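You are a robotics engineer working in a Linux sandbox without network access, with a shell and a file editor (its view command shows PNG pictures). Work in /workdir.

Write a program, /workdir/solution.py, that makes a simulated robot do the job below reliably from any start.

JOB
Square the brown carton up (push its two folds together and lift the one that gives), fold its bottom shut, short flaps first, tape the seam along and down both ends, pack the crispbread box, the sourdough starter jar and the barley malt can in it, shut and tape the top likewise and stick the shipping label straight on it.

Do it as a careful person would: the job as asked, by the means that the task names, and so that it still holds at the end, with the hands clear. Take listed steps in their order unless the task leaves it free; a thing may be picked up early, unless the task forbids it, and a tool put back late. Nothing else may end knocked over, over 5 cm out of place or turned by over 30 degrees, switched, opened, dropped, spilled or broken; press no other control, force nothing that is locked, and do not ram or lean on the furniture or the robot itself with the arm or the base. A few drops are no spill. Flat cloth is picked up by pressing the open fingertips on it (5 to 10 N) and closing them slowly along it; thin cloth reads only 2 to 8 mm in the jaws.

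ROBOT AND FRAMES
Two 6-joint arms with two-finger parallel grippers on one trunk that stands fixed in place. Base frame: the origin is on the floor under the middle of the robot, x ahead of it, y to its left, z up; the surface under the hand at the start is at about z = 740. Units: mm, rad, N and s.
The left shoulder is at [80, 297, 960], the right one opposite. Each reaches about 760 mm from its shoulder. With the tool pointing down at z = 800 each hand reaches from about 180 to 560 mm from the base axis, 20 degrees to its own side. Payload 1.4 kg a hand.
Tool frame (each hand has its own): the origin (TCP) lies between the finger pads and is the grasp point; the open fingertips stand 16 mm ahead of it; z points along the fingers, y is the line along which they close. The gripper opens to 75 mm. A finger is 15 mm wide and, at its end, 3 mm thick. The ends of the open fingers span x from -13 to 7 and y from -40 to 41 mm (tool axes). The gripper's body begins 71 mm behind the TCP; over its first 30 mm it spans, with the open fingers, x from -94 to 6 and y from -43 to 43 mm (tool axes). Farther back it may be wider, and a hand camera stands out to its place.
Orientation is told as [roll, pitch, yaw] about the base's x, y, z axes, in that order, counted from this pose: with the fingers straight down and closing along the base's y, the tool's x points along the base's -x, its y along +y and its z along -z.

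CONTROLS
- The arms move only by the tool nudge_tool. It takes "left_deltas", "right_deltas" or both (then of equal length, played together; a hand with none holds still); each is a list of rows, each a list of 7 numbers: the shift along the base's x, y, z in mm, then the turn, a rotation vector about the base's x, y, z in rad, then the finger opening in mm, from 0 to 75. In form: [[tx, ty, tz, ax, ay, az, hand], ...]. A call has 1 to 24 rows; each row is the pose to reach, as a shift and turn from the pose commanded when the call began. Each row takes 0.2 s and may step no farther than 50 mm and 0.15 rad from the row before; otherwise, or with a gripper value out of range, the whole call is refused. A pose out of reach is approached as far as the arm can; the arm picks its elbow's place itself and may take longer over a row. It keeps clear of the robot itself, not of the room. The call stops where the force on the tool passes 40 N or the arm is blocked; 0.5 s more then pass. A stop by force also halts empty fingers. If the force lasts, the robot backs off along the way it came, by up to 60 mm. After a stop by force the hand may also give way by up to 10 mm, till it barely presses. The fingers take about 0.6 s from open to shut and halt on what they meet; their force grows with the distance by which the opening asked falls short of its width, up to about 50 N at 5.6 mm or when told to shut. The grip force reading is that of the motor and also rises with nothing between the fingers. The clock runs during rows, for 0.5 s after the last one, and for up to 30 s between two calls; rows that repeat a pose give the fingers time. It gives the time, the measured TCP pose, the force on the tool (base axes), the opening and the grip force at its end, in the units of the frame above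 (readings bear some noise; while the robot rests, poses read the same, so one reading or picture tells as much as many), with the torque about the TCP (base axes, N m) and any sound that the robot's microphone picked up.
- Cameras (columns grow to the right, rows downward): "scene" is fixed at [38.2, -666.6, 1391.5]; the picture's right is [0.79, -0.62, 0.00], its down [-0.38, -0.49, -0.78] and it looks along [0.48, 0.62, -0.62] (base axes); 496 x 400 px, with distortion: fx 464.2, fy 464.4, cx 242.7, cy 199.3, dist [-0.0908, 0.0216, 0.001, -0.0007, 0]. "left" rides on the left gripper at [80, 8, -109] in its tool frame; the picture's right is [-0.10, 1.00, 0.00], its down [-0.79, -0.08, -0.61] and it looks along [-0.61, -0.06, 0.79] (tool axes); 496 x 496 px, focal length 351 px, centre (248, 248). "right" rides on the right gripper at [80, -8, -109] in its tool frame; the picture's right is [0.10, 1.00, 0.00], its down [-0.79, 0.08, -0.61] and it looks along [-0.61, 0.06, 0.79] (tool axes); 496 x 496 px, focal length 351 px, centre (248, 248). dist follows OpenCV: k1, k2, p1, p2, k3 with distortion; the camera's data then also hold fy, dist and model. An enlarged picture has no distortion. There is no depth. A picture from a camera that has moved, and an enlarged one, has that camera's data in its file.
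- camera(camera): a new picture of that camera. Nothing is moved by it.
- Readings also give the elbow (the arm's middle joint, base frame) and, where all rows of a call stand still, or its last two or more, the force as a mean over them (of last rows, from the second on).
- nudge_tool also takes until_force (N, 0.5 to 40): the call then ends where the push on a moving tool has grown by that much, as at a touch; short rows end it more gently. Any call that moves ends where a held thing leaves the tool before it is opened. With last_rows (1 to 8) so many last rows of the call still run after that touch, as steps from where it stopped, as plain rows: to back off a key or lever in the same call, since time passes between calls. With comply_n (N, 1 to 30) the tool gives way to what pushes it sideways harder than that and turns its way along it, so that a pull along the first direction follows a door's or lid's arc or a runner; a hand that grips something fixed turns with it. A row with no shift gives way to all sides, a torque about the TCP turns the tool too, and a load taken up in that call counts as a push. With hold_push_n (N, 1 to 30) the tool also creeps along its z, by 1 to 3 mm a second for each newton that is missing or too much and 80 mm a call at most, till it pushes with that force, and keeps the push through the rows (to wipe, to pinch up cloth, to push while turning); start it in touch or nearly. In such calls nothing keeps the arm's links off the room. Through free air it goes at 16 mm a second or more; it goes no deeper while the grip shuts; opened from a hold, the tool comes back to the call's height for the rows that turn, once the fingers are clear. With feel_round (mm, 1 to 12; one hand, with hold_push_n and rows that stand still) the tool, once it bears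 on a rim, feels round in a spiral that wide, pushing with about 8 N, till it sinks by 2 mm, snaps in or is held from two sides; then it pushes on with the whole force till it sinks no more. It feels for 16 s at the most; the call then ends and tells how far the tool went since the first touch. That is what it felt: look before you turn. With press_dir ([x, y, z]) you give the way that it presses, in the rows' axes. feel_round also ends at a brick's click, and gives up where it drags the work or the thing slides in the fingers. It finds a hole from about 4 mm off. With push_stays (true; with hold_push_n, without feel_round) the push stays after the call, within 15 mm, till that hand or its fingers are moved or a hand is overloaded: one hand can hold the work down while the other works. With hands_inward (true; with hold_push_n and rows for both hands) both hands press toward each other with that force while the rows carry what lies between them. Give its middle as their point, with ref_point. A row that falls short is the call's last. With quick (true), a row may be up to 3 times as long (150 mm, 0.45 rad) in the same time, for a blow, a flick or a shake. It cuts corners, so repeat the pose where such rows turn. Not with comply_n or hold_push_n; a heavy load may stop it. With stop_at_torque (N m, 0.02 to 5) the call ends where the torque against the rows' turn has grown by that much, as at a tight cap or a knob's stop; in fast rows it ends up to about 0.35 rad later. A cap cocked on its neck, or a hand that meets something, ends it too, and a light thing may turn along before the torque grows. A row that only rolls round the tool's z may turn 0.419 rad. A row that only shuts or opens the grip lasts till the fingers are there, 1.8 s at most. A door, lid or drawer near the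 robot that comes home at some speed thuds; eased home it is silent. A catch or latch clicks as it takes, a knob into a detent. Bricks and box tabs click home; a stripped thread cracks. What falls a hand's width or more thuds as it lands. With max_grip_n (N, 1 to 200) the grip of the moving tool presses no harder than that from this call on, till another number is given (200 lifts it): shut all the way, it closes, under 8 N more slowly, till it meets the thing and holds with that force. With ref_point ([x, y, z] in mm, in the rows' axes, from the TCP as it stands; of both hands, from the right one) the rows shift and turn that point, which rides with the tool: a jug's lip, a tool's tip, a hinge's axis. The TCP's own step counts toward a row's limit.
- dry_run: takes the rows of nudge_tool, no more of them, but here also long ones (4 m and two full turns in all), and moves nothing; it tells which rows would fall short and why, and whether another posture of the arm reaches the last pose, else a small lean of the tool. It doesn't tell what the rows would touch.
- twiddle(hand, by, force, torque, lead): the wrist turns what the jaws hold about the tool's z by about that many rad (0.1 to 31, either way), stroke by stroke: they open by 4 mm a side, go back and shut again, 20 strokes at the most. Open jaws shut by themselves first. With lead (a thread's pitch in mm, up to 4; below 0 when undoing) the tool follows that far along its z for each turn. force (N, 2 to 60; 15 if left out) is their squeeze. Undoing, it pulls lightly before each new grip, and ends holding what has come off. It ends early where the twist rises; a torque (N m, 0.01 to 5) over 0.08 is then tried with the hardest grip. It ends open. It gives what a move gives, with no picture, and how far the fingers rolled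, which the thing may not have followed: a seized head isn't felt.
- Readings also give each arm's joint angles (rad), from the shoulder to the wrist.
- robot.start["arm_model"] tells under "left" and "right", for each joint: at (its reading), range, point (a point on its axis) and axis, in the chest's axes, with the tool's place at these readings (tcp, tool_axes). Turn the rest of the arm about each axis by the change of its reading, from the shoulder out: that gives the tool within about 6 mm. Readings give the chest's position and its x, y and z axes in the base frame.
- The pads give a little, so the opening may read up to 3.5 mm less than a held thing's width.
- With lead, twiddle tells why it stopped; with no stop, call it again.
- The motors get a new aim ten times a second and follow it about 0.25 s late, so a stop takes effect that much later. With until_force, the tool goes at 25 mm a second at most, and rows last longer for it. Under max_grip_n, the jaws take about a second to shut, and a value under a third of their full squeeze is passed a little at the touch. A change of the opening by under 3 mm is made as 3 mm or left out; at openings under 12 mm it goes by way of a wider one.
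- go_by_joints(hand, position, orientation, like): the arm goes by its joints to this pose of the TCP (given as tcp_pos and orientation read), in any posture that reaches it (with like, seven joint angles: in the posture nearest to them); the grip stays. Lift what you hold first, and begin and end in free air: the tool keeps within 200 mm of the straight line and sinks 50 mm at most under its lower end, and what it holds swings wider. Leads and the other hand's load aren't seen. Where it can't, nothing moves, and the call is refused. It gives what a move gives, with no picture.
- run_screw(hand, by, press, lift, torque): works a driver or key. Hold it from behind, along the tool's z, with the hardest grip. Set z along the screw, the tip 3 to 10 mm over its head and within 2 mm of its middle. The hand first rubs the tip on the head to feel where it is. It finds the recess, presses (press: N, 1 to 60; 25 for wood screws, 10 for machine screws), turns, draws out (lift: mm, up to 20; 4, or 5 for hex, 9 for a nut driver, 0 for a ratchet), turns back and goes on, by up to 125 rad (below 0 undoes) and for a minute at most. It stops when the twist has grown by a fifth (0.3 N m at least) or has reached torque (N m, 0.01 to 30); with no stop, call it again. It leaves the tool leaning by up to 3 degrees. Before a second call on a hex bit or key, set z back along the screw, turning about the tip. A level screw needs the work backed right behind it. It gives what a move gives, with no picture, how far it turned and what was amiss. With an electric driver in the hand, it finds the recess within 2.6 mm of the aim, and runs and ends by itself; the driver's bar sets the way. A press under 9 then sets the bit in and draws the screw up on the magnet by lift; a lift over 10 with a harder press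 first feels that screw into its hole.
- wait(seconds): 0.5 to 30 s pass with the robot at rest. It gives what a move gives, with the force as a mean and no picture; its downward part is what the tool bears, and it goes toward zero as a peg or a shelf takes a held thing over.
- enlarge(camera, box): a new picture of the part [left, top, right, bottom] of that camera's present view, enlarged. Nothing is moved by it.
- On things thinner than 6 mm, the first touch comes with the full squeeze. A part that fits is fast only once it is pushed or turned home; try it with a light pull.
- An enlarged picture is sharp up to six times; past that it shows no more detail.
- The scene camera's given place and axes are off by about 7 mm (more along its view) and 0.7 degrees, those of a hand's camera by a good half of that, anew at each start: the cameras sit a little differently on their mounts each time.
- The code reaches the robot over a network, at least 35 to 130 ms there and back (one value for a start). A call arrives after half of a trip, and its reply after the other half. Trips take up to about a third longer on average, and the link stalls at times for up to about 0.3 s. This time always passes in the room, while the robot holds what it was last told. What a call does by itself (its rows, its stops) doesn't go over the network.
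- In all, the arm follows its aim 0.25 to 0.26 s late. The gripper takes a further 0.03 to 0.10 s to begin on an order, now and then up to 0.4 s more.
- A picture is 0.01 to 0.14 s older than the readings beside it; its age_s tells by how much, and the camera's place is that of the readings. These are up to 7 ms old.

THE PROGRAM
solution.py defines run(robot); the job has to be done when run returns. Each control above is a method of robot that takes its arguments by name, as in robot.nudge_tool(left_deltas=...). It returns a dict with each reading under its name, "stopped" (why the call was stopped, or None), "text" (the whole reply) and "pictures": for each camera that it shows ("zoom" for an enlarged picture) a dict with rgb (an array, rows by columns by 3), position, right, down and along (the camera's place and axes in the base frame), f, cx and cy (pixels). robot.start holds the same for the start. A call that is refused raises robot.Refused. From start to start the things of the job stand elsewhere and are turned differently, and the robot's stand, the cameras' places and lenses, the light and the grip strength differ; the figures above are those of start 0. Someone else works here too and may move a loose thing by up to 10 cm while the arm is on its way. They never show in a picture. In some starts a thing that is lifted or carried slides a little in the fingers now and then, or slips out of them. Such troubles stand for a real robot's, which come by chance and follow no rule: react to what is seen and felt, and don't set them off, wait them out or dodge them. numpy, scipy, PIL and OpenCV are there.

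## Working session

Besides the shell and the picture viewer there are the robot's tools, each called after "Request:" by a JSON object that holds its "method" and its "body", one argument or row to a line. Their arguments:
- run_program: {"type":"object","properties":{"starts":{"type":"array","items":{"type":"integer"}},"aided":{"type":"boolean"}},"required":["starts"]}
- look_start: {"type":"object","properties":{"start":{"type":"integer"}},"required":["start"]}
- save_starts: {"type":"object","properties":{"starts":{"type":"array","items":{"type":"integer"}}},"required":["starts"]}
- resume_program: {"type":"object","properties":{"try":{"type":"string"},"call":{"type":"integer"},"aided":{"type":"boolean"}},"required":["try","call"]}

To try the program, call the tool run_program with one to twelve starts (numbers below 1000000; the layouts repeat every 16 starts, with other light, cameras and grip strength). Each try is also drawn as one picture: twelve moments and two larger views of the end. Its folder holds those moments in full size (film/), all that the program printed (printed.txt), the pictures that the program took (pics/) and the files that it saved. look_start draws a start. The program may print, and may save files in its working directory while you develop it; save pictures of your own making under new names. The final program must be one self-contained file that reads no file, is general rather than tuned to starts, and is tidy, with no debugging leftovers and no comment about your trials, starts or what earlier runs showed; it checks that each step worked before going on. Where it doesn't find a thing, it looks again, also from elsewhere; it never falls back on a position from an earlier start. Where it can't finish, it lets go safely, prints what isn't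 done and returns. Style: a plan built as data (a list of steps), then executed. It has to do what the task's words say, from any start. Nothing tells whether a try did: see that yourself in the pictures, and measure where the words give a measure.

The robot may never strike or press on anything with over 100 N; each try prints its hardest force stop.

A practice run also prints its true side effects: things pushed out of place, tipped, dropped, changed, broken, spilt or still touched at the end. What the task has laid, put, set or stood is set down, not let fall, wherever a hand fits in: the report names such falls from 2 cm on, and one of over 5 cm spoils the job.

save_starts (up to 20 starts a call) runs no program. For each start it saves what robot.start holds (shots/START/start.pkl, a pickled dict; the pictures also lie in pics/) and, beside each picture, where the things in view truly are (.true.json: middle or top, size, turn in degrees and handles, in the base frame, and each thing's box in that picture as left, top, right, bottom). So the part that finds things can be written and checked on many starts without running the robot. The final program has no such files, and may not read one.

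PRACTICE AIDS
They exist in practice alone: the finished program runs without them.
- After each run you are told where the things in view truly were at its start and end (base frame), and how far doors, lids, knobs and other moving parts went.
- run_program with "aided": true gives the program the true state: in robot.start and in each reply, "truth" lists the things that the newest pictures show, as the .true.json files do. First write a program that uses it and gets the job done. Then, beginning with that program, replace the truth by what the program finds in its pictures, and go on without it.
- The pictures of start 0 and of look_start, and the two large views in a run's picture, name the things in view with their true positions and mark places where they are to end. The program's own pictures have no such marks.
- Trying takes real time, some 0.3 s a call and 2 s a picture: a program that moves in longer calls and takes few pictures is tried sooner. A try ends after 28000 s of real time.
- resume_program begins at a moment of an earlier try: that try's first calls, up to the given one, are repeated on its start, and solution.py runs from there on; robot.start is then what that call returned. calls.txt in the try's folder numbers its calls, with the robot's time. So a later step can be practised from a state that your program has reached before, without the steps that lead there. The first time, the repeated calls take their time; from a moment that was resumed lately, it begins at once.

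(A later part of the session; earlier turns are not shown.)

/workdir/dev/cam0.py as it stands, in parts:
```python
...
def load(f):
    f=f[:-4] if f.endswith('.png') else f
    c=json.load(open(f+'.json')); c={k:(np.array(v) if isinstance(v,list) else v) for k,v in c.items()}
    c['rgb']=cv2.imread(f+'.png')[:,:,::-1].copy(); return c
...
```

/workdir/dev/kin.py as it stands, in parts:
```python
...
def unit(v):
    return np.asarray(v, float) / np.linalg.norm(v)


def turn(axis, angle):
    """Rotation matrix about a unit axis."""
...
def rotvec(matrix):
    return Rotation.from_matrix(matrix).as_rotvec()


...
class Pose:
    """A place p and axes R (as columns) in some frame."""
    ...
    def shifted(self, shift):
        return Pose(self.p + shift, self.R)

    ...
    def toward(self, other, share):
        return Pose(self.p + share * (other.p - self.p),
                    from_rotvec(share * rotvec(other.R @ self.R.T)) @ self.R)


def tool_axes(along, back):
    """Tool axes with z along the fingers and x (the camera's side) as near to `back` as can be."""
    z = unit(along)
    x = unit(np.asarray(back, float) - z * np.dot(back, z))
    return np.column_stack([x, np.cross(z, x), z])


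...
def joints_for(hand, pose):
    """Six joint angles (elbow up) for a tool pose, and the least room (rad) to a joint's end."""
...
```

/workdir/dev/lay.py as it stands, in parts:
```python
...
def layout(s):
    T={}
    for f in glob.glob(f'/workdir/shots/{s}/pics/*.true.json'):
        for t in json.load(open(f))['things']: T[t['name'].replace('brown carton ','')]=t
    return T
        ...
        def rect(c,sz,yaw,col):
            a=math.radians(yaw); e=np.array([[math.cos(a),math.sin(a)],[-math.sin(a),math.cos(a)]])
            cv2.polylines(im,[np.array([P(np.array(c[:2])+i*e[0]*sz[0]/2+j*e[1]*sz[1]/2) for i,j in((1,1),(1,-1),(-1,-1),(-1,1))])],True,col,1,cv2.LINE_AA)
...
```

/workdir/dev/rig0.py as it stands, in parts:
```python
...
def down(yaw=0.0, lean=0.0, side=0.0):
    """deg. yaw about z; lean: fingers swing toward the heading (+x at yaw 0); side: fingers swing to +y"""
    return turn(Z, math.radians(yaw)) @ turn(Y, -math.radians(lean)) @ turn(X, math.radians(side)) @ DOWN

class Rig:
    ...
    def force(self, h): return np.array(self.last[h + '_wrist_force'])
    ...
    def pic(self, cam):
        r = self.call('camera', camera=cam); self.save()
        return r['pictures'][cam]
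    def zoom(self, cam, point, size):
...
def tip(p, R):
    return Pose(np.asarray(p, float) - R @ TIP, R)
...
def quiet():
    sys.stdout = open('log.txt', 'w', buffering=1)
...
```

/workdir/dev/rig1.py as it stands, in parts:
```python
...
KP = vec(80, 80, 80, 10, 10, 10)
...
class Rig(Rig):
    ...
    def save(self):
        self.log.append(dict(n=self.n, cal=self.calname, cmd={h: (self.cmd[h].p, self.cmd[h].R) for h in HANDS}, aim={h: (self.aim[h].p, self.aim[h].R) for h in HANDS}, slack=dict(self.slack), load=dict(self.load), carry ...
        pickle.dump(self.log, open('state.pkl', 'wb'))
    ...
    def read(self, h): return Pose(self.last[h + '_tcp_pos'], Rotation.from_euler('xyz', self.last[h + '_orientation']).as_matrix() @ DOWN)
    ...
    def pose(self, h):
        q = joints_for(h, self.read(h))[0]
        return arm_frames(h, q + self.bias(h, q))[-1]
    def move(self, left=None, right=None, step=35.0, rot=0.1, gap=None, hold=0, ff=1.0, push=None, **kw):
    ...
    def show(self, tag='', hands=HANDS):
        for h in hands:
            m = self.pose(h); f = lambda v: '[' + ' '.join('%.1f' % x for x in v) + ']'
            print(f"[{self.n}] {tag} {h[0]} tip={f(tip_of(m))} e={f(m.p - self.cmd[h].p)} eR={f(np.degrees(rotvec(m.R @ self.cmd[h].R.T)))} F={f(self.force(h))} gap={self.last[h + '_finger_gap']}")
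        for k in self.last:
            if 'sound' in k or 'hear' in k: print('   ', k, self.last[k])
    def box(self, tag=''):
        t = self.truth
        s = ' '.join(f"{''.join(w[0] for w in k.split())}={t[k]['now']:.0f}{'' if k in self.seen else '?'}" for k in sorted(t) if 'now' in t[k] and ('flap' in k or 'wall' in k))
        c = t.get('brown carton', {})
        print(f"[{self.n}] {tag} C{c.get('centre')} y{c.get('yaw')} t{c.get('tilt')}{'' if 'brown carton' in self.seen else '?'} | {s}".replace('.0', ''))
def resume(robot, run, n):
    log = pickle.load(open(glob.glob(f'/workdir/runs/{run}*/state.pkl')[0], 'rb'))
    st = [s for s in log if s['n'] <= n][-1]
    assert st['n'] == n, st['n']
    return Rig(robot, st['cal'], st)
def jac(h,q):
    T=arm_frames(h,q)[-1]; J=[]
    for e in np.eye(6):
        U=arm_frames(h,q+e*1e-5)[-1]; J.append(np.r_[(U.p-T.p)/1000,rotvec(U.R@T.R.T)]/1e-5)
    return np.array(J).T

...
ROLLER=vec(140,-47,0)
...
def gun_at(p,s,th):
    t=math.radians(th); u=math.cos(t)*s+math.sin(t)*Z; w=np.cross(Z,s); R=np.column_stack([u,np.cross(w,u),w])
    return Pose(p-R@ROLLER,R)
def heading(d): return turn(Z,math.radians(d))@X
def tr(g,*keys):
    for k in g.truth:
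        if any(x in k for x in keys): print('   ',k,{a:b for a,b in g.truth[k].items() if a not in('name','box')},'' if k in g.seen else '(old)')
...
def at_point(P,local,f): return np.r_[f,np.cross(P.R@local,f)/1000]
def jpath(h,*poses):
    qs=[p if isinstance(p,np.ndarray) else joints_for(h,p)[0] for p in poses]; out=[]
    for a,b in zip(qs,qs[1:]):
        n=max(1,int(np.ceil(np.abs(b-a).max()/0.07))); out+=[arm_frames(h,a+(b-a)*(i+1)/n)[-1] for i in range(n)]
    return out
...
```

```bash
cd /workdir; dev/l | cut -c1-200;  rm -f tmp/a.png; dev/mont.py last c=3
```

```text
/workdir/runs/034_start4
[102]  C[356, -68, 866] y-54 t90 | bbf=48 btf=-1? bw=93 fbf=49 ftf=0 lbf=98 ltf=-0 lw=87 rbf=98 rtf=-0 rw=87
    mid [420.  -25.4 866. ] ex [ 0.59 -0.81  0.  ] ey [-0. -0. -1.]
[107]  r tip=[475.0 -392.3 769.9] e=[1.7 19.6 18.2] eR=[0.7 0.2 2.0] F=[0.3 9.5 5.0] gap=21.9
    red tape gun {'centre': [453.0, -341.0, 769.0], 'size': [307.0, 125.0, 58.0], 'yaw': 79.0, 'tilt': 0, 'foot_top_z': [740.0, 798.0], 'handles': [[453.0, -436.0, 769.0]]} 
    red tape gun {'centre': [453.0, -341.0, 769.0], 'size': [307.0, 125.0, 58.0], 'yaw': 79.0, 'tilt': 0, 'foot_top_z': [740.0, 798.0], 'handles': [[453.0, -436.0, 769.0]]} 
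  >> the right forearm leant on something, up to 17 N
[113]  r tip=[481.3 -424.9 763.1] e=[7.8 -4.5 12.3] eR=[-1.2 -2.1 -0.7] F=[-0.7 0.5 4.6] gap=60.0
  >> the right forearm leant on something, up to 5 N
  >> the right forearm leant on something, up to 5 N
    red tape gun {'centre': [455.0, -339.0, 849.0], 'size': [307.0, 125.0, 58.0], 'yaw': 84.0, 'tilt': 0, 'foot_top_z': [820.0, 879.0], 'handles': [[463.0, -434.0, 849.0]]} 
gun by hand [ 461.27 -359.81  860.86]
[116]  C[356, -68, 866] y-54 t90 | bbf=48 btf=0 bw=93 fbf=49 ftf=0 lbf=98 ltf=-0 lw=87 rbf=98 rtf=-0? rw=87?
    mid [420.  -25.4 866. ] ex [ 0.59 -0.81  0.  ] ey [-0. -0. -1.]
68.37367558479309
/workdir/runs/034_start4 1 (496, 394)
```

```bash
cd /workdir; ls runs/034*/film | head -20; rm -f tmp/a.png; dev/mont.py last 9-11 d=film c=3; python3 -c "
import pickle;L=pickle.load(open('/workdir/runs/034_start4/state.pkl','rb'))
for s in L:
    if s['n'] in(107,113): print(s['last']['right_elbow'],s['last']['right_joint angles'],s['last']['right_tcp_pos'])"
```

```text
00_192s.png
01_192s.png
02_203s.png
03_203s.png
04_215s.png
05_215s.png
06_226s.png
07_226s.png
08_241s.png
09_241s.png
10_243s.png
11_243s.png
[269.1, -368.0, 1132.9] [-0.316, 0.857, 0.0, 1.388, 1.073, 1.168, -1.833] [464.8, -404.8, 785.4]
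[269.9, -410.0, 1109.9] [-0.48, 0.967, 0.0, 1.279, 1.007, 1.344, 1.201] [472.4, -427.9, 779.9]Traceback (most recent call last):
  File "/workdir/dev/mont.py", line 17, in <module>
    sel+=[f for f in fs if (int(m[1])<=int(os.path.basename(f)[:3])<=int(m[2]) if m else k in os.path.basename(f))]
                                       ~~~^^^^^^^^^^^^^^^^^^^^^^^^^
ValueError: invalid literal for int() with base 10: '00_'
```

View /workdir/tmp/a.png

```text
The path /workdir/tmp/a.png does not exist. Please provide a valid path.
```

```bash
cd /workdir; rm -f tmp/a.png; python3 -c "
from PIL import Image
a=[Image.open(f).convert('RGB') for f in ('runs/034_start4/film/06_226s.png','runs/034_start4/film/08_241s.png')]
print(a[0].size); W=Image.new('RGB',(a[0].width*2,a[0].height)); W.paste(a[0],(0,0)); W.paste(a[1],(a[0].width,0)); W.save('tmp/a.png')"
```

```text
(640, 400)
```

View /workdir/tmp/a.png

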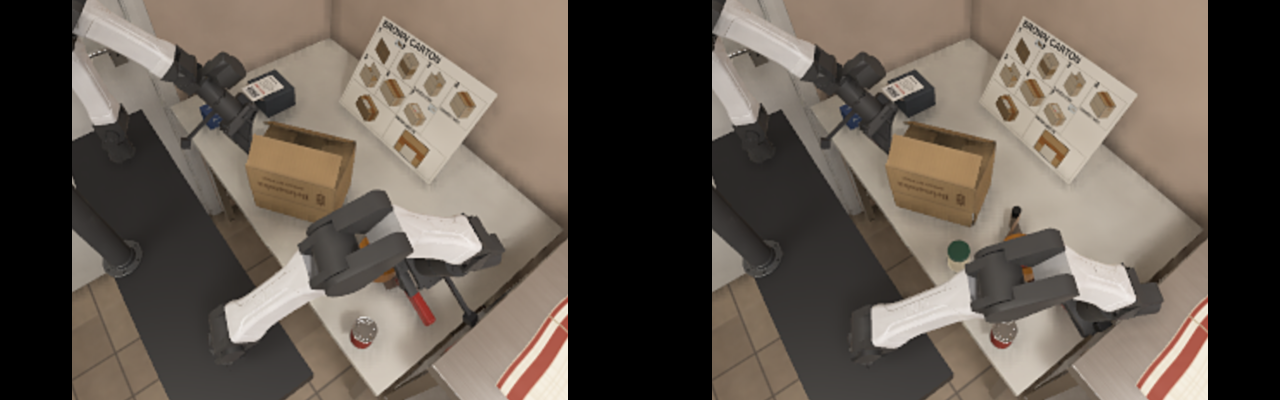

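```bash
cd /workdir
cat >> dev/rig1.py <<'E'
def spring(g,h,local):
    """wrench (about the tool point `local`) that the joints' springs add for the present error"""
    q=joints_for(h,g.pose(h))[0]; qd=joints_for(h,g.cmd[h])[0]; J=jac(h,q); r=g.pose(h).R@local/1000
    w=np.linalg.solve(J@J.T+1e-4*np.eye(6),J@(KP*(qd-q))); return np.r_[w[:3],w[3:]-np.cross(r,w[:3])]
E
cat > solution.py <<'E'
import sys; sys.path.insert(0,'/workdir/dev')
from rig1 import *
def run(robot):
    quiet(); g=resume(robot,'034',116); t0=time.time()
    m=vec(420,-25.4,919.5); a=heading(126); n=np.cross(Z,a)
    G=Pose((455,-339,849.5),turn(Z,math.radians(84))).inv()*g.pose('right'); print(G.p,G.R); g.carry['right']=(4.4,G.inv()(vec(20,0,0))); L=G.inv()(ROLLER)
    RL=tool_axes(-a*0.5-Z*0.866,a)
    def at(d,z,th=-70,k=0): return gun_at(m+a*d+Z*z+n*k,a,th)*G
    g.move(left=[g.cmd['left'].shifted(a*20+Z*90),tip(m+a*45+Z*75,RL)],gap={'left':66},right=g.cmd['right'].shifted(vec(0,40,80)))
    g.move(left=tip(m+a*45+Z*42,RL),step=10); g.show('',['left'])
    for z,f,gap in ((25,8,62),(8,14,54),(0,18,50)):
        g.move(left=tip(m+a*45+Z*z,RL),step=6,push={'left':-f*Z},gap={'left':gap}); g.show('',['left']); g.box()
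    dist=np.zeros(6)
    def sh(tag=''):
        S=g.pose('right')*G.inv(); r=S(ROLLER)-m; e=np.degrees(rotvec(g.pose('right').R@g.cmd['right'].R.T))
        print(tag,'roller',vec(r@a,r@n,r[2]).round(1),'eR',vec(e@a,e@n,e[2]).round(1),'dist',vec(dist[:3]@a,dist[:3]@n,*dist[2:3],dist[3:]@a,dist[3:]@n,dist[5])); g.box()
    def go(d,z,f,th=-70,step=6,gain=0.6):
        A=at(d,z,th); w=at_point(A,L,f+dist[:3]); w[3:]+=dist[3:]; g.move(right=A,push={'right':w},step=step)
        s=spring(g,'right',L)
        if np.any(f): s[:3]-=unit(f)*(unit(f)@s[:3])
        dist[:]+=gain*s; sh()
    g.move(right=jpath('right',g.cmd['right'],at(-185,-30))); sh(); tr(g,'tape')
    go(-145,-55,0*a,step=10); go(-125.5,-55,3*a); go(-125.5,-30,3*a); go(-125.5,0,3*a); dist[:]=0; go(-123,12,1*a,gain=0); go(-108,12,-1*Z,gain=0); g.zoom('scene',m,400)
    go(-90,12,-5*Z,-75); go(-50,12,-5*Z,-85); g.zoom('scene',m,400); g.pic('right')
    g.move(left=tip(m+a*45+Z*25,RL),push={'left':0*Z},step=8); g.box()
    g.move(left=Pose((420,330,960),down(0,20,0)))
    g.mem.update(m=m,a=a,G=(G.p,G.R),dist=dist); g.zoom('scene',m,400)
    print(time.time()-t0)
E
dev/mock
```

```text
mock ok, sim s 36
  !! out of reach right -0.055 q [-0.39  0.71  1.06  1.45  1.32  1.26]
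```

```bash
cd /workdir; python3 - <<'E'
s=open('/workdir/solution.py').read()
s=s.replace(",right=g.cmd['right'].shifted(vec(0,40,80)))",")")
s=s.replace("g.move(right=jpath('right',g.cmd['right'],at(-185,-30)))","A0,A1=g.cmd['right']*Pose(L),at(-185,-30)*Pose(L); g.move(right=[A0.toward(A1,k/12)*Pose(-L) for k in range(1,13)])")
open('/workdir/solution.py','w').write(s)
E
dev/mock
```

```text
mock ok, sim s 33
```

Request:
{"method": "resume_program", "body": {
  "try": "034_start4",
  "call": 116,
  "aided": true
}}

```text
start 4: the program ran to its end; ended at 276 s after 21 calls; force stops 0; side effects: pk gun is still touched; picture: runs/035_start4/film.png
truly, at the start (base frame, mm): crispbread box middle [374.0, 374.0, 773.0], turned -178.0 degrees; brown carton inside top [400.0, 75.0, 818.0], turned -90.0 degrees; sourdough starter jar middle [333.0, -216.0, 776.0], turned -179.0 degrees; barley malt can middle [304.0, -420.0, 775.0], turned 76.0 degrees; shipping label middle [520.0, 345.0, 815.0], turned -90.0 degrees; brown carton back bottom flap middle [356.0, -75.0, 751.0], turned to 0.0 degrees (shut 90.0, open 0.0); brown carton front bottom flap middle [356.0, 75.0, 742.0], turned to 0.0 degrees (shut 90.0, open 0.0); brown carton back wall middle [445.0, -75.0, 751.0], turned to 178.0 degrees (shut 90.0, open 0.0); brown carton left bottom flap middle [360.0, 110.0, 748.0], turned to 0.0 degrees (shut 90.0, open 0.0); brown carton left wall middle [445.0, 110.0, 748.0], turned to 2.0 degrees (shut 90.0, open 0.0); brown carton back top flap middle [534.0, -75.0, 751.0], turned to 0.0 degrees (shut 90.0, open 0.0); brown carton left top flap middle [530.0, 110.0, 748.0], turned to 0.0 degrees (shut 90.0, open 0.0); brown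 carton front top flap middle [534.0, 75.0, 742.0], turned to 0.0 degrees (shut 90.0, open 0.0); label feeder middle [546.0, 345.0, 777.0], turned -90.0 degrees; bakery door lever middle [139.0, 586.0, 1021.0], turned to -0.0 degrees (shut 0.0, open 40.0)
truly, at the end (base frame, mm): brown carton middle [356.0, -68.0, 866.0], turned -54.0 degrees; crispbread box middle [374.0, 374.0, 773.0], turned -178.0 degrees; brown carton inside top [418.0, -23.0, 911.0], turned -54.0 degrees; sourdough starter jar middle [333.0, -216.0, 776.0], turned -179.0 degrees; barley malt can middle [304.0, -420.0, 775.0], turned 76.0 degrees; shipping label middle [520.0, 345.0, 815.0], turned -90.0 degrees; red tape gun middle [474.0, -107.0, 1067.0], turned 126.0 degrees; label feeder middle [546.0, 345.0, 777.0], turned -90.0 degrees; brown carton right bottom flap middle [465.0, -84.0, 908.0], turned to 98.2 degrees (shut 90.0, open 0.0); brown carton front bottom flap middle [387.0, -45.0, 917.0], turned to 90.2 degrees (shut 90.0, open 0.0); brown carton back bottom flap middle [453.0, -5.0, 917.0], turned to 90.3 degrees (shut 90.0, open 0.0); brown carton right wall middle [486.0, -116.0, 866.0], turned to 87.4 degrees (shut 90.0, open 0.0); brown carton left bottom flap middle [375.0, 34.0, 908.0], turned to 97.9 degrees (shut 90.0, open 0.0); brown carton back wall middle [484.0, 17.0, 866.0], turned to 92.6 degrees (shut 90.0, open 0.0); brown carton left top flap middle [354.0, 66.0, 782.0], turned to -0.0 degrees (shut 90.0, open 0.0); brown carton right top flap middle [485.0, -116.0, 782.0], turned to -0.0 degrees (shut 90.0, open 0.0)
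truly, parts that move: brown carton back bottom flap turns from 90 (shut) to 0 (open) degrees: 0 at the start, 0 to 90.4 on the way, 90.3 at the end; brown carton front bottom flap turns from 90 (shut) to 0 (open) degrees: 0 at the start, 0 to 90.6 on the way, 90.2 at the end; brown carton back wall turns from 90 (shut) to 0 (open) degrees: 178 at the start, 87.6 to 178 on the way, 92.6 at the end; brown carton left bottom flap turns from 90 (shut) to 0 (open) degrees: 0 at the start, 0 to 98.2 on the way, 97.9 at the end; brown carton left wall turns from 90 (shut) to 0 (open) degrees: 2 at the start, 2 to 92.4 on the way, 87.4 at the end; brown carton back top flap turns from 90 (shut) to 0 (open) degrees: 0 at the start, -0.7 to 0.8 on the way, 0.5 at the end; brown carton left top flap turns from 90 (shut) to 0 (open) degrees: 0 at the start, 0 to 0 on the way, -0 at the end; brown carton front top flap turns from 90 (shut) to 0 (open) degrees: 0 at the start, 0 to 2 on the way, 0.4 at the end
```

```bash
cd /workdir; dev/l | cut -c1-200 | sed 's/lbf=.*//';  rm -f tmp/a.png; dev/mont.py last c=4
```

```text
/workdir/runs/035_start4
[-81.79 -26.89   9.87] [[ 0.97  0.    0.25]
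 [-0.   -1.    0.02]
 [ 0.25 -0.02 -0.97]]
[118]  l tip=[394.2 14.2 960.4] e=[0.6 3.0 -1.1] eR=[0.8 -0.4 -0.2] F=[5.2 -3.3 4.9] gap=66.0
[119]  l tip=[394.2 15.4 938.6] e=[0.6 4.1 -5.7] eR=[1.6 -0.4 -0.3] F=[1.9 0.3 8.4] gap=61.8
[119]  C[356, -68, 866] y-54 t90 | bbf=68 btf=0 bw=93 fbf=75 ftf=0? 
[120]  l tip=[393.1 16.0 922.0] e=[-0.4 4.6 -5.2] eR=[1.8 -0.2 -0.4] F=[0.9 0.2 17.3] gap=53.1
[120]  C[356, -68, 866] y-54 t90 | bbf=89 btf=0 bw=93 fbf=90 ftf=0? 
[121]  l tip=[390.6 16.8 918.5] e=[-2.8 5.4 -0.7] eR=[1.9 0.2 -0.5] F=[0.7 1.9 24.2] gap=50.7
[121]  C[357, -68, 866] y-54 t90 | bbf=89 btf=1 bw=93 fbf=90 ftf=0? 
 roller [-187.7    1.2  -36.7] eR [ 0.7 -0.5 -0.5] dist [0. 0. 0. 0. 0. 0.]
[123]  C[357, -68, 866] y-54 t90 | bbf=89 btf=1 bw=93 fbf=90 ftf=0? 
    red tape gun {'centre': [574.0, -252.0, 1001.0], 'size': [307.0, 125.0, 58.0], 'yaw': 126.0, 'tilt': 89, 'foot_top_z': [835.0, 1167.0], 'handles': [[583.0, -264.0, 1095.0]]} 
 roller [-146.1   -0.4  -59.4] eR [ 0.4 -0.4 -0.1] dist [ 2.63  2.58 -0.03 -0.84  0.74 -0.75]
[124]  C[357, -68, 866] y-54 t90 | bbf=89 btf=1 bw=93 fbf=90 ftf=0? 
 roller [-130.7   -1.5  -53.7] eR [-0.2 -0.1 -0.9] dist [ 2.63  2.85 -0.27 -0.92  1.22 -1.01]
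[125]  C[357, -68, 866] y-54 t90 | bbf=89 btf=1 bw=93 fbf=90 ftf=0? 
 roller [-131.9   -1.8  -33.6] eR [-0.1  0.3 -1.3] dist [ 2.63  0.67  2.49  0.62  1.02 -0.25]
[126]  C[357, -68, 866] y-54 t90 | bbf=89 btf=1 bw=93 fbf=90 ftf=0? 
  >> heard: rip
 roller [-124.3   -1.8    6.8] eR [-0.3  0.1 -0.6] dist [ 2.63  1.09  0.56 -0.03  0.59 -0.12]
[127]  C[357, -68, 866] y-54 t90 | bbf=89 btf=1 bw=93 fbf=90 ftf=0? 
 roller [-92.7   6.1  19.8] eR [ 0.9 -4.1  1.5] dist [0. 0. 0. 0. 0. 0.]
[128]  C[357, -68, 866] y-54 t90 | bbf=89 btf=1 bw=93 fbf=90 ftf=0? 
 roller [-103.5    0.1   10.2] eR [ 0.6 -2.  -0.5] dist [0. 0. 0. 0. 0. 0.]
[129]  C[357, -68, 866] y-54 t90 | bbf=90 btf=1 bw=93 fbf=90 ftf=0? 
 roller [-101.6   -0.5    8.6] eR [ 0.2  1.2 -0.3] dist [ 3.71  2.92  0.   -1.71  0.72 -0.95]
[131]  C[357, -68, 866] y-54 t90 | bbf=90 btf=1 bw=93 fbf=90 ftf=0? 
  >> heard: rip
 roller [-46.    1.2  10.6] eR [ 0.4 -1.2 -0.4] dist [ 4.18  3.11  0.   -1.74  0.98 -1.  ]
[132]  C[357, -68, 866] y-54 t90 | bbf=90 btf=0 bw=93 fbf=91 ftf=0? 
[135]  C[356, -68, 866] y-54 t90 | bbf=90 btf=0 bw=93 fbf=90 ftf=0 
67.47794508934021
/workdir/runs/035_start4 4 (1984, 496)
```

View /workdir/tmp/a.png

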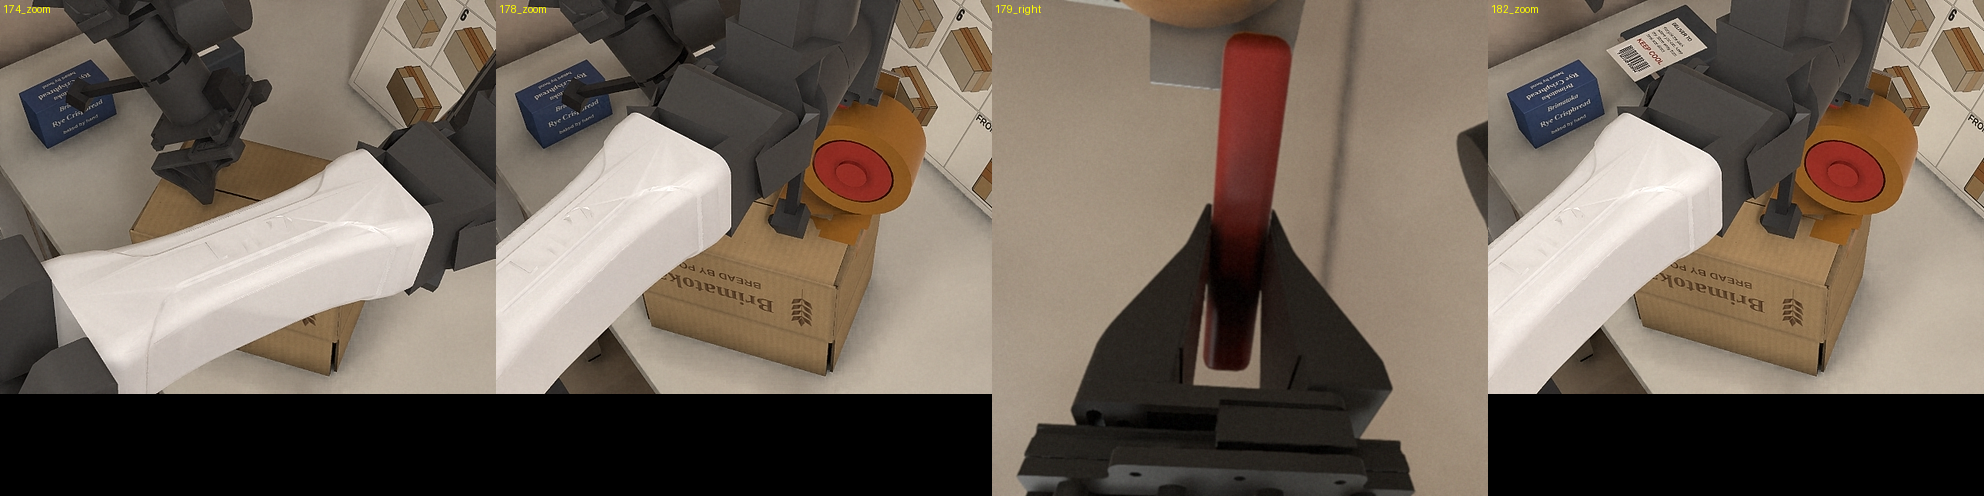

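```bash
cd /workdir
cat > solution.py <<'E'
import sys; sys.path.insert(0,'/workdir/dev')
from rig1 import *
def run(robot):
    quiet(); g=resume(robot,'035',137); t0=time.time()
    m=g.mem['m']; a=g.mem['a']; n=np.cross(Z,a); G=Pose(*g.mem['G']); L=G.inv()(ROLLER)
    def at(d,z,th=-70,k=0): return gun_at(m+a*d+Z*z+n*k,a,th)*G
    def sh(tag=''):
        S=g.pose('right')*G.inv(); r=S(ROLLER)-m; e=np.degrees(rotvec(g.pose('right').R@g.cmd['right'].R.T))
        print(tag,'roller',vec(r@a,r@n,r[2]).round(1),'eR',vec(e@a,e@n,e[2]).round(1),g.force('right')); g.box()
    def go(d,z,f,th=-70,step=6):
        A=at(d,z,th); g.move(right=A,push={'right':at_point(A,L,f)},step=step); sh()
    g.move(left=Pose((400,400,900),down(0,20,0)))
    go(20,12,-5*Z+2*a,-100,8); go(80,12,-5*Z+2*a,-118,8); go(110,12,-4*Z+2*a,-128); go(122,8,-2*Z+1*a,-135);go(126,-5,-2*Z-1*a,-140); g.zoom('scene',m,400)
    go(125,-30,-2*Z-2*a,-142); go(125,-55,-2*Z-2*a,-142); g.zoom('scene',m,400)
    go(165,-55,0*a,-142); go(170,40,0*a,-125,15)
    g.move(right=[at(100,90,-110),at(-100,90,-80),at(-220,30,-60,60)]); g.zoom('scene',m,350)
    g.move(left=tip(m+a*150+Z*40,tool_axes(-a*0.85-Z*0.5,a))); g.pic('left')
    print(time.time()-t0)
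E
tail -2 runs/035*/calls.txt; dev/mock
```

```text
136 276.2 s nudge_tool
137 276.3 s enlarge
mock ok, sim s 32
```

Request:
{"method": "resume_program", "body": {
  "try": "035_start4",
  "call": 137,
  "aided": true
}}

```text
start 4: the program ran to its end; ended at 310 s after 16 calls; force stops 0; side effects: pk gun is still touched; picture: runs/036_start4/film.png
truly, at the start (base frame, mm): crispbread box middle [374.0, 374.0, 773.0], turned -178.0 degrees; brown carton inside top [400.0, 75.0, 818.0], turned -90.0 degrees; sourdough starter jar middle [333.0, -216.0, 776.0], turned -179.0 degrees; barley malt can middle [304.0, -420.0, 775.0], turned 76.0 degrees; shipping label middle [520.0, 345.0, 815.0], turned -90.0 degrees; brown carton back bottom flap middle [356.0, -75.0, 751.0], turned to 0.0 degrees (shut 90.0, open 0.0); brown carton front bottom flap middle [356.0, 75.0, 742.0], turned to 0.0 degrees (shut 90.0, open 0.0); brown carton back wall middle [445.0, -75.0, 751.0], turned to 178.0 degrees (shut 90.0, open 0.0); brown carton left bottom flap middle [360.0, 110.0, 748.0], turned to 0.0 degrees (shut 90.0, open 0.0); brown carton left wall middle [445.0, 110.0, 748.0], turned to 2.0 degrees (shut 90.0, open 0.0); brown carton back top flap middle [534.0, -75.0, 751.0], turned to 0.0 degrees (shut 90.0, open 0.0); brown carton left top flap middle [530.0, 110.0, 748.0], turned to 0.0 degrees (shut 90.0, open 0.0); brown carton front top flap middle [534.0, 75.0, 742.0], turned to 0.0 degrees (shut 90.0, open 0.0); label feeder middle [546.0, 345.0, 777.0], turned -90.0 degrees; bakery door lever middle [139.0, 586.0, 1021.0], turned to -0.0 degrees (shut 0.0, open 40.0)
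truly, at the end (base frame, mm): brown carton middle [359.0, -73.0, 866.0], turned -54.0 degrees; crispbread box middle [374.0, 374.0, 773.0], turned -178.0 degrees; brown carton inside top [421.0, -28.0, 911.0], turned -54.0 degrees; sourdough starter jar middle [333.0, -216.0, 776.0], turned -179.0 degrees; barley malt can middle [304.0, -420.0, 775.0], turned 76.0 degrees; shipping label middle [520.0, 345.0, 815.0], turned -90.0 degrees; brown carton left bottom flap middle [378.0, 28.0, 908.0], turned to 97.7 degrees (shut 90.0, open 0.0); brown carton left wall middle [357.0, 60.0, 866.0], turned to 87.4 degrees (shut 90.0, open 0.0); red tape gun middle [554.0, -336.0, 1046.0], turned 126.0 degrees; brown carton front bottom flap middle [390.0, -51.0, 917.0], turned to 90.2 degrees (shut 90.0, open 0.0); brown carton back bottom flap middle [456.0, -11.0, 917.0], turned to 90.0 degrees (shut 90.0, open 0.0); brown carton left top flap middle [357.0, 60.0, 782.0], turned to -0.0 degrees (shut 90.0, open 0.0); brown carton back wall middle [487.0, 12.0, 866.0], turned to 92.6 degrees (shut 90.0, open 0.0); brown carton right bottom flap middle [468.0, -90.0, 908.0], turned to 97.9 degrees (shut 90.0, open 0.0); brown carton front top flap middle [359.0, -73.0, 778.0], turned to 0.4 degrees (shut 90.0, open 0.0); brown carton right wall middle [489.0, -121.0, 866.0], turned to 87.4 degrees (shut 90.0, open 0.0)
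truly, parts that move: brown carton back bottom flap turns from 90 (shut) to 0 (open) degrees: 0 at the start, 0 to 90.4 on the way, 90 at the end; brown carton front bottom flap turns from 90 (shut) to 0 (open) degrees: 0 at the start, 0 to 90.6 on the way, 90.2 at the end; brown carton back wall turns from 90 (shut) to 0 (open) degrees: 178 at the start, 92.6 to 178 on the way, 92.6 at the end; brown carton left bottom flap turns from 90 (shut) to 0 (open) degrees: 0 at the start, 0 to 98.2 on the way, 97.7 at the end; brown carton left wall turns from 90 (shut) to 0 (open) degrees: 2 at the start, 2 to 87.4 on the way, 87.4 at the end; brown carton back top flap turns from 90 (shut) to 0 (open) degrees: 0 at the start, 0 to 0 on the way, 0 at the end; brown carton left top flap turns from 90 (shut) to 0 (open) degrees: 0 at the start, 0 to 0 on the way, -0 at the end; brown carton front top flap turns from 90 (shut) to 0 (open) degrees: 0 at the start, 0 to 0.6 on the way, 0.4 at the end
```

```bash
cd /workdir; dev/l | cut -c1-200 | sed 's/lbf=.*//';  rm -f tmp/a.png; dev/mont.py last c=4
```

```text
/workdir/runs/036_start4
  >> heard: snap, rip, rip
 roller [43.4 -3.1 13.6] eR [-0.7 -2.9  2.4] [-1.8 -4.8 -1.8]
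[139]  C[356, -68, 866] y-54 t90 | bbf=90 btf=0? bw=93 fbf=90 ftf=0? 
  >> heard: rip, rip
 roller [114.9  -6.   -6.5] eR [ 0.6 -4.2  2.7] [-0.1 -2.5 -5. ]
[140]  C[355, -67, 866] y-54 t90 | bbf=90 btf=0? bw=93 fbf=90 ftf=0? 
 roller [147.6  -2.6 -14.2] eR [ 1.2 -5.3  3.7] [-0.5 -7.3 -7. ]
[141]  C[355, -67, 866] y-54 t90 | bbf=90 btf=0? bw=93 fbf=90 ftf=0? 
 roller [140.8  -4.5  -5.9] eR [-0.  -3.4  1.6] [ 0.2 -7.3 -7.1]
[142]  C[355, -67, 866] y-54 t90 | bbf=90 btf=0? bw=93 fbf=90 ftf=0? 
 roller [121.6   2.4 -11.3] eR [ 0.8 -0.3 -0.4] [ 0.9 -3.8 -3.2]
[143]  C[355, -67, 866] y-54 t90 | bbf=90 btf=0? bw=93 fbf=90 ftf=0? 
 roller [115.    4.3 -31.1] eR [ 0.9  0.5 -1.3] [-0.2  0.3 -1.8]
[145]  C[358, -72, 866] y-54 t90 | bbf=90 btf=0? bw=93 fbf=90 ftf=0? 
 roller [113.4   5.4 -56.3] eR [ 0.9  0.9 -1.4] [-0.6 -0.3 -1.6]
[146]  C[359, -73, 866] y-54 t90 | bbf=90 btf=0? bw=93 fbf=90 ftf=0 
  >> right hand out of reach, approached as far as the arm can: row 7 (row 7: the arm would meet the other arm; short by 9.0 mm and 0.017 rad)
 roller [147.    6.9 -50.3] eR [ 0.   0.4 -1.7] [  1.8 -12.   -5.2]
[148]  C[359, -73, 866] y-54 t90 | bbf=90 btf=0? bw=93 fbf=90 ftf=0 
 roller [163.2   1.9  31.3] eR [ 0.8  0.7 -0.3] [-0.2  0.2 -7.2]
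[149]  C[359, -73, 866] y-54 t90 | bbf=90 btf=0? bw=93 fbf=90 ftf=0? 
  >> heard: snap
78.47691798210144
/workdir/runs/036_start4 5 (1984, 992)
```

View /workdir/tmp/a.png

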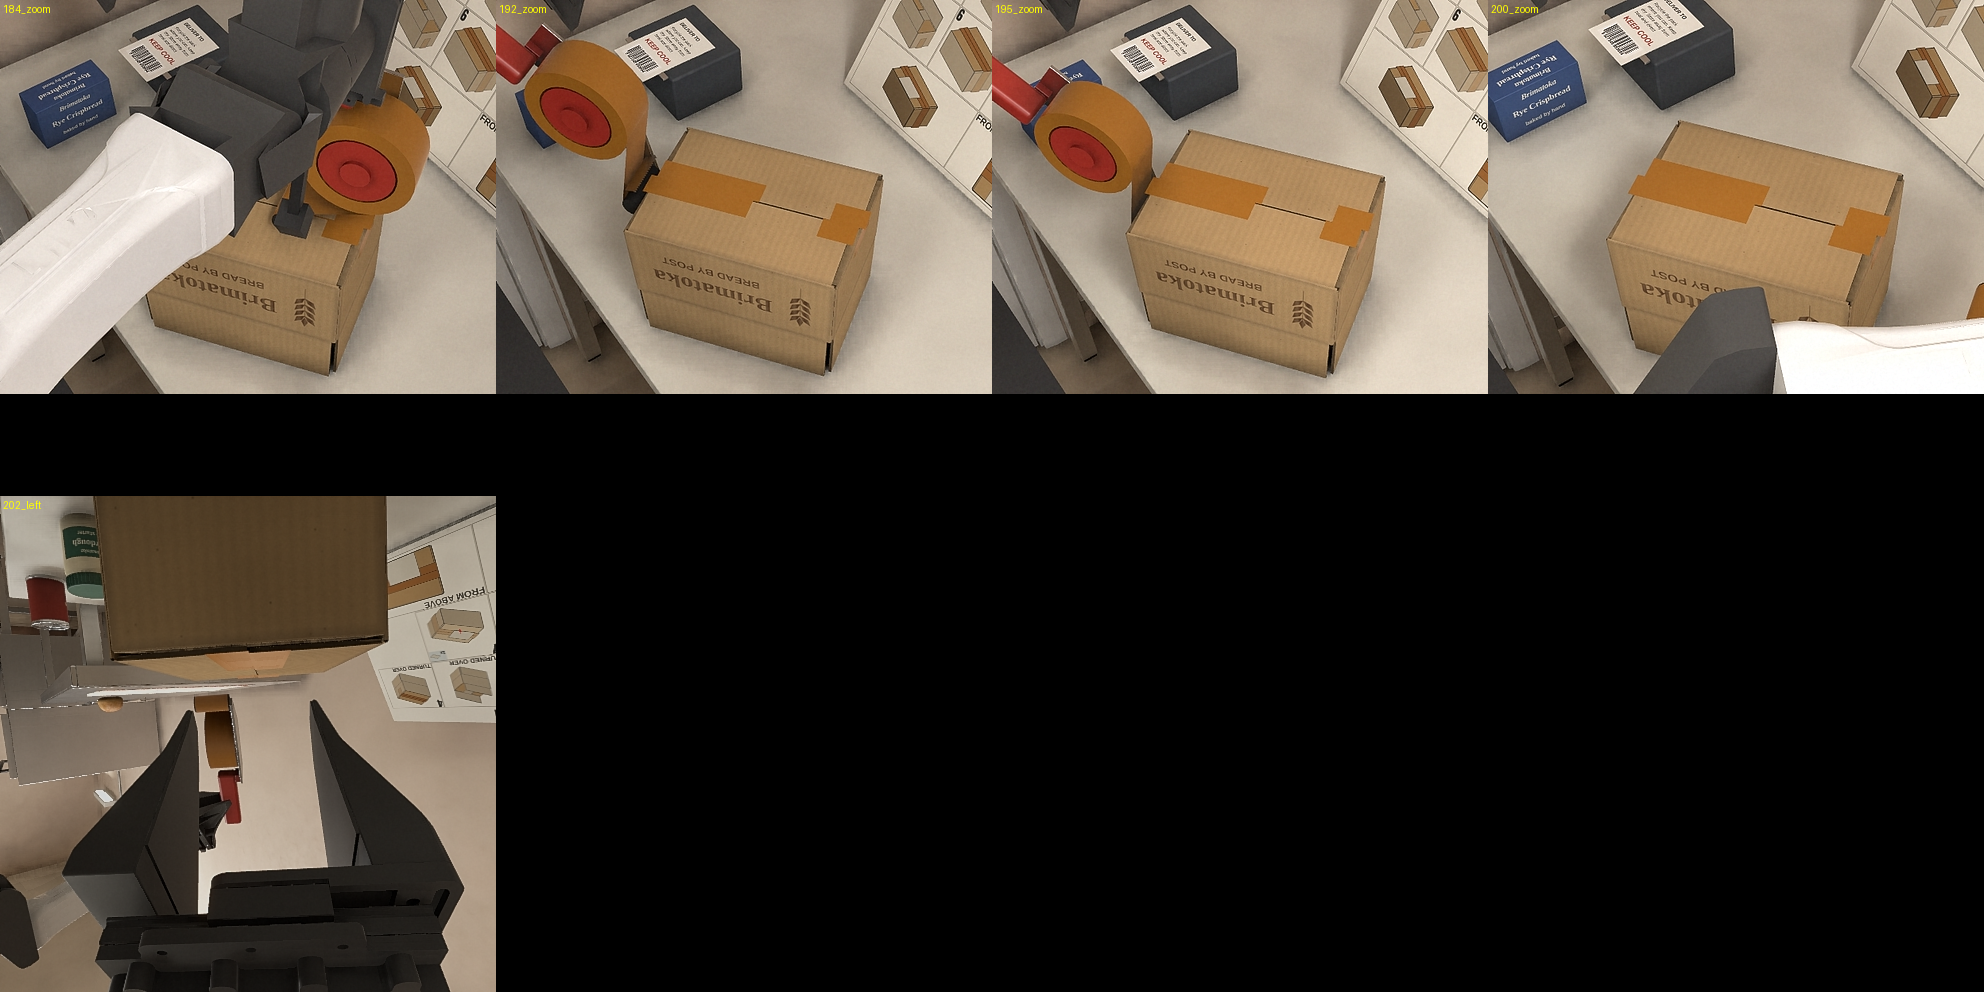

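```bash
cd /workdir
cat dev/lay.py; cat dev/cam0.py; cat shots/4/pics/000_scene.true.json 2>/dev/null | head -c 900; ls shots/4 shots/4/pics
```

```text
import json,glob,numpy as np,cv2,math
def layout(s):
    T={}
    for f in glob.glob(f'/workdir/shots/{s}/pics/*.true.json'):
        for t in json.load(open(f))['things']: T[t['name'].replace('brown carton ','')]=t
    return T
def carton(T):
    for k in ('back wall','left wall','right wall'):
        if k in T:
            a=np.array(T[k]['axis'][:2]); a=a/np.linalg.norm(a); ey=-a; ex=np.array([ey[1],-ey[0]])
            c=np.array(T[k]['centre'][:2])-ex*{'back wall':75,'left wall':-110,'right wall':110}[k]
            return c,math.degrees(math.atan2(ex[1],ex[0]))
    for k in ('inside','brown carton'):
        if k in T:
            a=math.radians(T[k]['yaw']); ex=np.array([math.cos(a),math.sin(a)]); ey=np.array([-ex[1],ex[0]])
            return np.array(T[k].get('top',T[k].get('centre'))[:2])+75*ex+45*ey*(k=='inside'),T[k]['yaw']
    return np.zeros(2),0
if __name__=='__main__':
    W=np.full((4*280,4*380,3),255,np.uint8)
    for s in range(16):
        T=layout(s); im=W[s//4*280:s//4*280+280,s%4*380:s%4*380+380]
        P=lambda p:(int(190-p[1]*0.3),int(290-p[0]*0.3))
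        def rect(c,sz,yaw,col):
            a=math.radians(yaw); e=np.array([[math.cos(a),math.sin(a)],[-math.sin(a),math.cos(a)]])
            cv2.polylines(im,[np.array([P(np.array(c[:2])+i*e[0]*sz[0]/2+j*e[1]*sz[1]/2) for i,j in((1,1),(1,-1),(-1,-1),(-1,1))])],True,col,1,cv2.LINE_AA)
        for x in range(200,901,100): cv2.line(im,P((x,600)),P((x,-600)),(225,225,225))
        for y in range(-600,601,100): cv2.line(im,P((100,y)),P((900,y)),(225,225,225) if y else (170,170,170))
        c,yaw=carton(T); rect(c,(370,251),yaw,(30,110,170)); a=math.radians(yaw); cv2.circle(im,P(c+185*np.array([math.cos(a),math.sin(a)])),3,(30,110,170),-1)
        for k,col in (('crispbread box',(200,50,0)),('label feeder',(0,0,0)),('shipping label',(130,130,130)),('red tape gun',(0,0,255))):
            if k in T: rect(T[k]['centre'],T[k]['size'],T[k]['yaw'],col)
        for k,col in (('sourdough starter jar',(0,150,0)),('barley malt can',(0,0,160))):
            if k in T: cv2.circle(im,P(T[k]['centre']),8,col,-1)
        cv2.putText(im,f'{s} c={c.round()} yaw {yaw:.0f}',(5,14),0,0.45,(0,0,0)); cv2.rectangle(im,(0,0),(379,279),(0,0,0))
        0 and print(s,[k for k in T if 'flap' not in k and 'wall' not in k and k not in ('crispbread box','label feeder','shipping label','red tape gun','sourdough starter jar','barley malt can','inside','brown carton')])
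    cv2.imwrite('/workdir/tmp/a.png',W)
import json, numpy as np, cv2
def load(f):
    f=f[:-4] if f.endswith('.png') else f
    c=json.load(open(f+'.json')); c={k:(np.array(v) if isinstance(v,list) else v) for k,v in c.items()}
    c['rgb']=cv2.imread(f+'.png')[:,:,::-1].copy(); return c
def proj(c,P):
    d=np.asarray(P,float)-c['position']; x=d@c['right']/(d@c['along']); y=d@c['down']/(d@c['along'])
    if 'dist' in c:
        k1,k2,p1,p2,k3=c['dist']; r=x*x+y*y; s=1+k1*r+k2*r*r+k3*r**3
        x,y=x*s+2*p1*x*y+p2*(r+2*x*x), y*s+p1*(r+2*y*y)+2*p2*x*y
    return np.stack([c['cx']+c['f']*x,c['cy']+c.get('fy',c['f'])*y],-1)
def back(c,uv,z):
    d=c['along']+c['right']*(uv[0]-c['cx'])/c['f']+c['down']*(uv[1]-c['cy'])/c['f']
    return c['position']+d*(z-c['position'][2])/d[2]
def rect(c,o,ex,ey,xr,yr,res):
    xs=np.arange(xr[0],xr[1],res); ys=np.arange(yr[1],yr[0],-res)
    P=np.asarray(o)+xs[None,:,None]*np.asarray(ex)+ys[:,None,None]*np.asarray(ey)
    uv=proj(c,P).astype(np.float32)-0.5
    return cv2.remap(c['rgb'],uv[...,0],uv[...,1],cv2.INTER_CUBIC)
{"time_s": 0.0, "things": [{"name": "crispbread box", "centre": [374.0, 374.0, 773.0], "size": [110.0, 48.0, 66.0], "yaw": -178.0, "tilt": 0, "foot_top_z": [740.0, 806.0]}, {"name": "brown carton inside", "top": [400.0, 75.0, 818.0], "size": [208.0, 138.0], "yaw": -90.0}, {"name": "sourdough starter jar", "centre": [333.0, -216.0, 776.0], "size": [54.0, 54.0, 72.0], "yaw": -179.0, "tilt": 0, "foot_top_z": [740.0, 812.0], "box": [235, 240, 258, 272]}, {"name": "barley malt can", "centre": [304.0, -420.0, 775.0], "size": [52.0, 52.0, 70.0], "yaw": 76.0, "tilt": 0, "foot_top_z": [740.0, 810.0], "box": [277, 317, 306, 350]}, {"name": "shipping label", "centre": [520.0, 345.0, 815.0], "size": [76.0, 114.0, 0.0], "yaw": -90.0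, "tilt": 0, "foot_top_z": [814.0, 816.0], "box": [204, 82, 212, 91]}, {"name": "brown carton back bottom flap", "centre": [356.0, -75.0, 751.0], "handles": [[326.0, -111.shots/4:
pics
start.pkl

shots/4/pics:
000_left.json
000_left.png
000_left.true.json
000_right.json
000_right.png
000_right.true.json
000_scene.json
000_scene.png
000_scene.true.json
```

```bash
cd /workdir; cat > tmp/top.py <<'E'
import sys; sys.path.insert(0,'/workdir/dev')
from cam0 import *
res=3.2; ims=[]
for s in range(16):
    c=load(f'/workdir/shots/{s}/pics/000_scene')
    im=rect(c,(0,0,740),(0,-1,0),(1,0,0),(-640,640),(120,900),res).copy()
    for x in range(200,901,100): cv2.line(im,(0,int((900-x)/res)),(400,int((900-x)/res)),(0,90,255) if x in(400,) else (90,200,200),1) if x%200==0 else None
    for y in range(-600,601,200): cv2.line(im,(int((640-y)/res),0),(int((640-y)/res),400),(0,90,255) if y==0 else (90,200,200),1)
    cv2.putText(im,str(s),(5,18),0,0.6,(255,0,0),2); ims.append(im)
W=np.vstack([np.hstack(ims[i:i+4]) for i in range(0,16,4)]); cv2.imwrite('/workdir/tmp/a.png',W[:,:,::-1]); print(W.shape)
E
rm -f tmp/a.png; python3 tmp/top.py; python3 - <<'E'
import sys; sys.path.insert(0,'/workdir/dev')
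from lay import *
for s in range(16):
    T=layout(s); print(s,*[f"{k.split()[-1]}({T[k]['centre'][0]:.0f},{T[k]['centre'][1]:.0f}"+(f",{T[k]['yaw']:.0f})" if k.split()[-1] in('box','gun','feeder') else ')') for k in ('crispbread box','sourdough starter jar','barley malt can','label feeder','red tape gun') if k in T])
E
```

```text
(976, 1600, 3)
0 box(314,205,-85) jar(312,-244) can(451,-431) feeder(619,362,-102)
1 box(357,364,-40) jar(366,-210) can(324,-418)
2 box(320,155,-69) jar(389,-239) can(314,-437) feeder(582,332,-61)
3 box(525,353,63) jar(387,-283) can(420,-404)
4 box(374,374,-178) jar(333,-216) can(304,-420) feeder(546,345,-90)
5 box(372,318,81) jar(368,-205) can(381,-303)
6 box(521,134,13) jar(394,-393) can(493,-347)
7 box(383,222,-56) jar(379,-444) can(421,-314)
8 box(342,338,-52) jar(450,-228) can(320,-235) feeder(525,487,-58)
9 box(437,249,18) jar(375,-225) can(377,-396) feeder(596,345,-90)
10 box(433,345,110) jar(494,-192) can(506,-285)
11 box(379,398,-132) jar(426,-380) can(475,-271) feeder(550,382,-113)
12 box(448,308,-41) jar(349,-284) can(321,-429)
13 box(329,316,159) jar(301,-286) can(341,-203) feeder(511,352,-119)
14 box(396,181,-168) jar(423,-490) can(426,-266) gun(675,-354,4)
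15 box(445,465,142) jar(436,-206) can(430,-399) feeder(577,442,-100)
```

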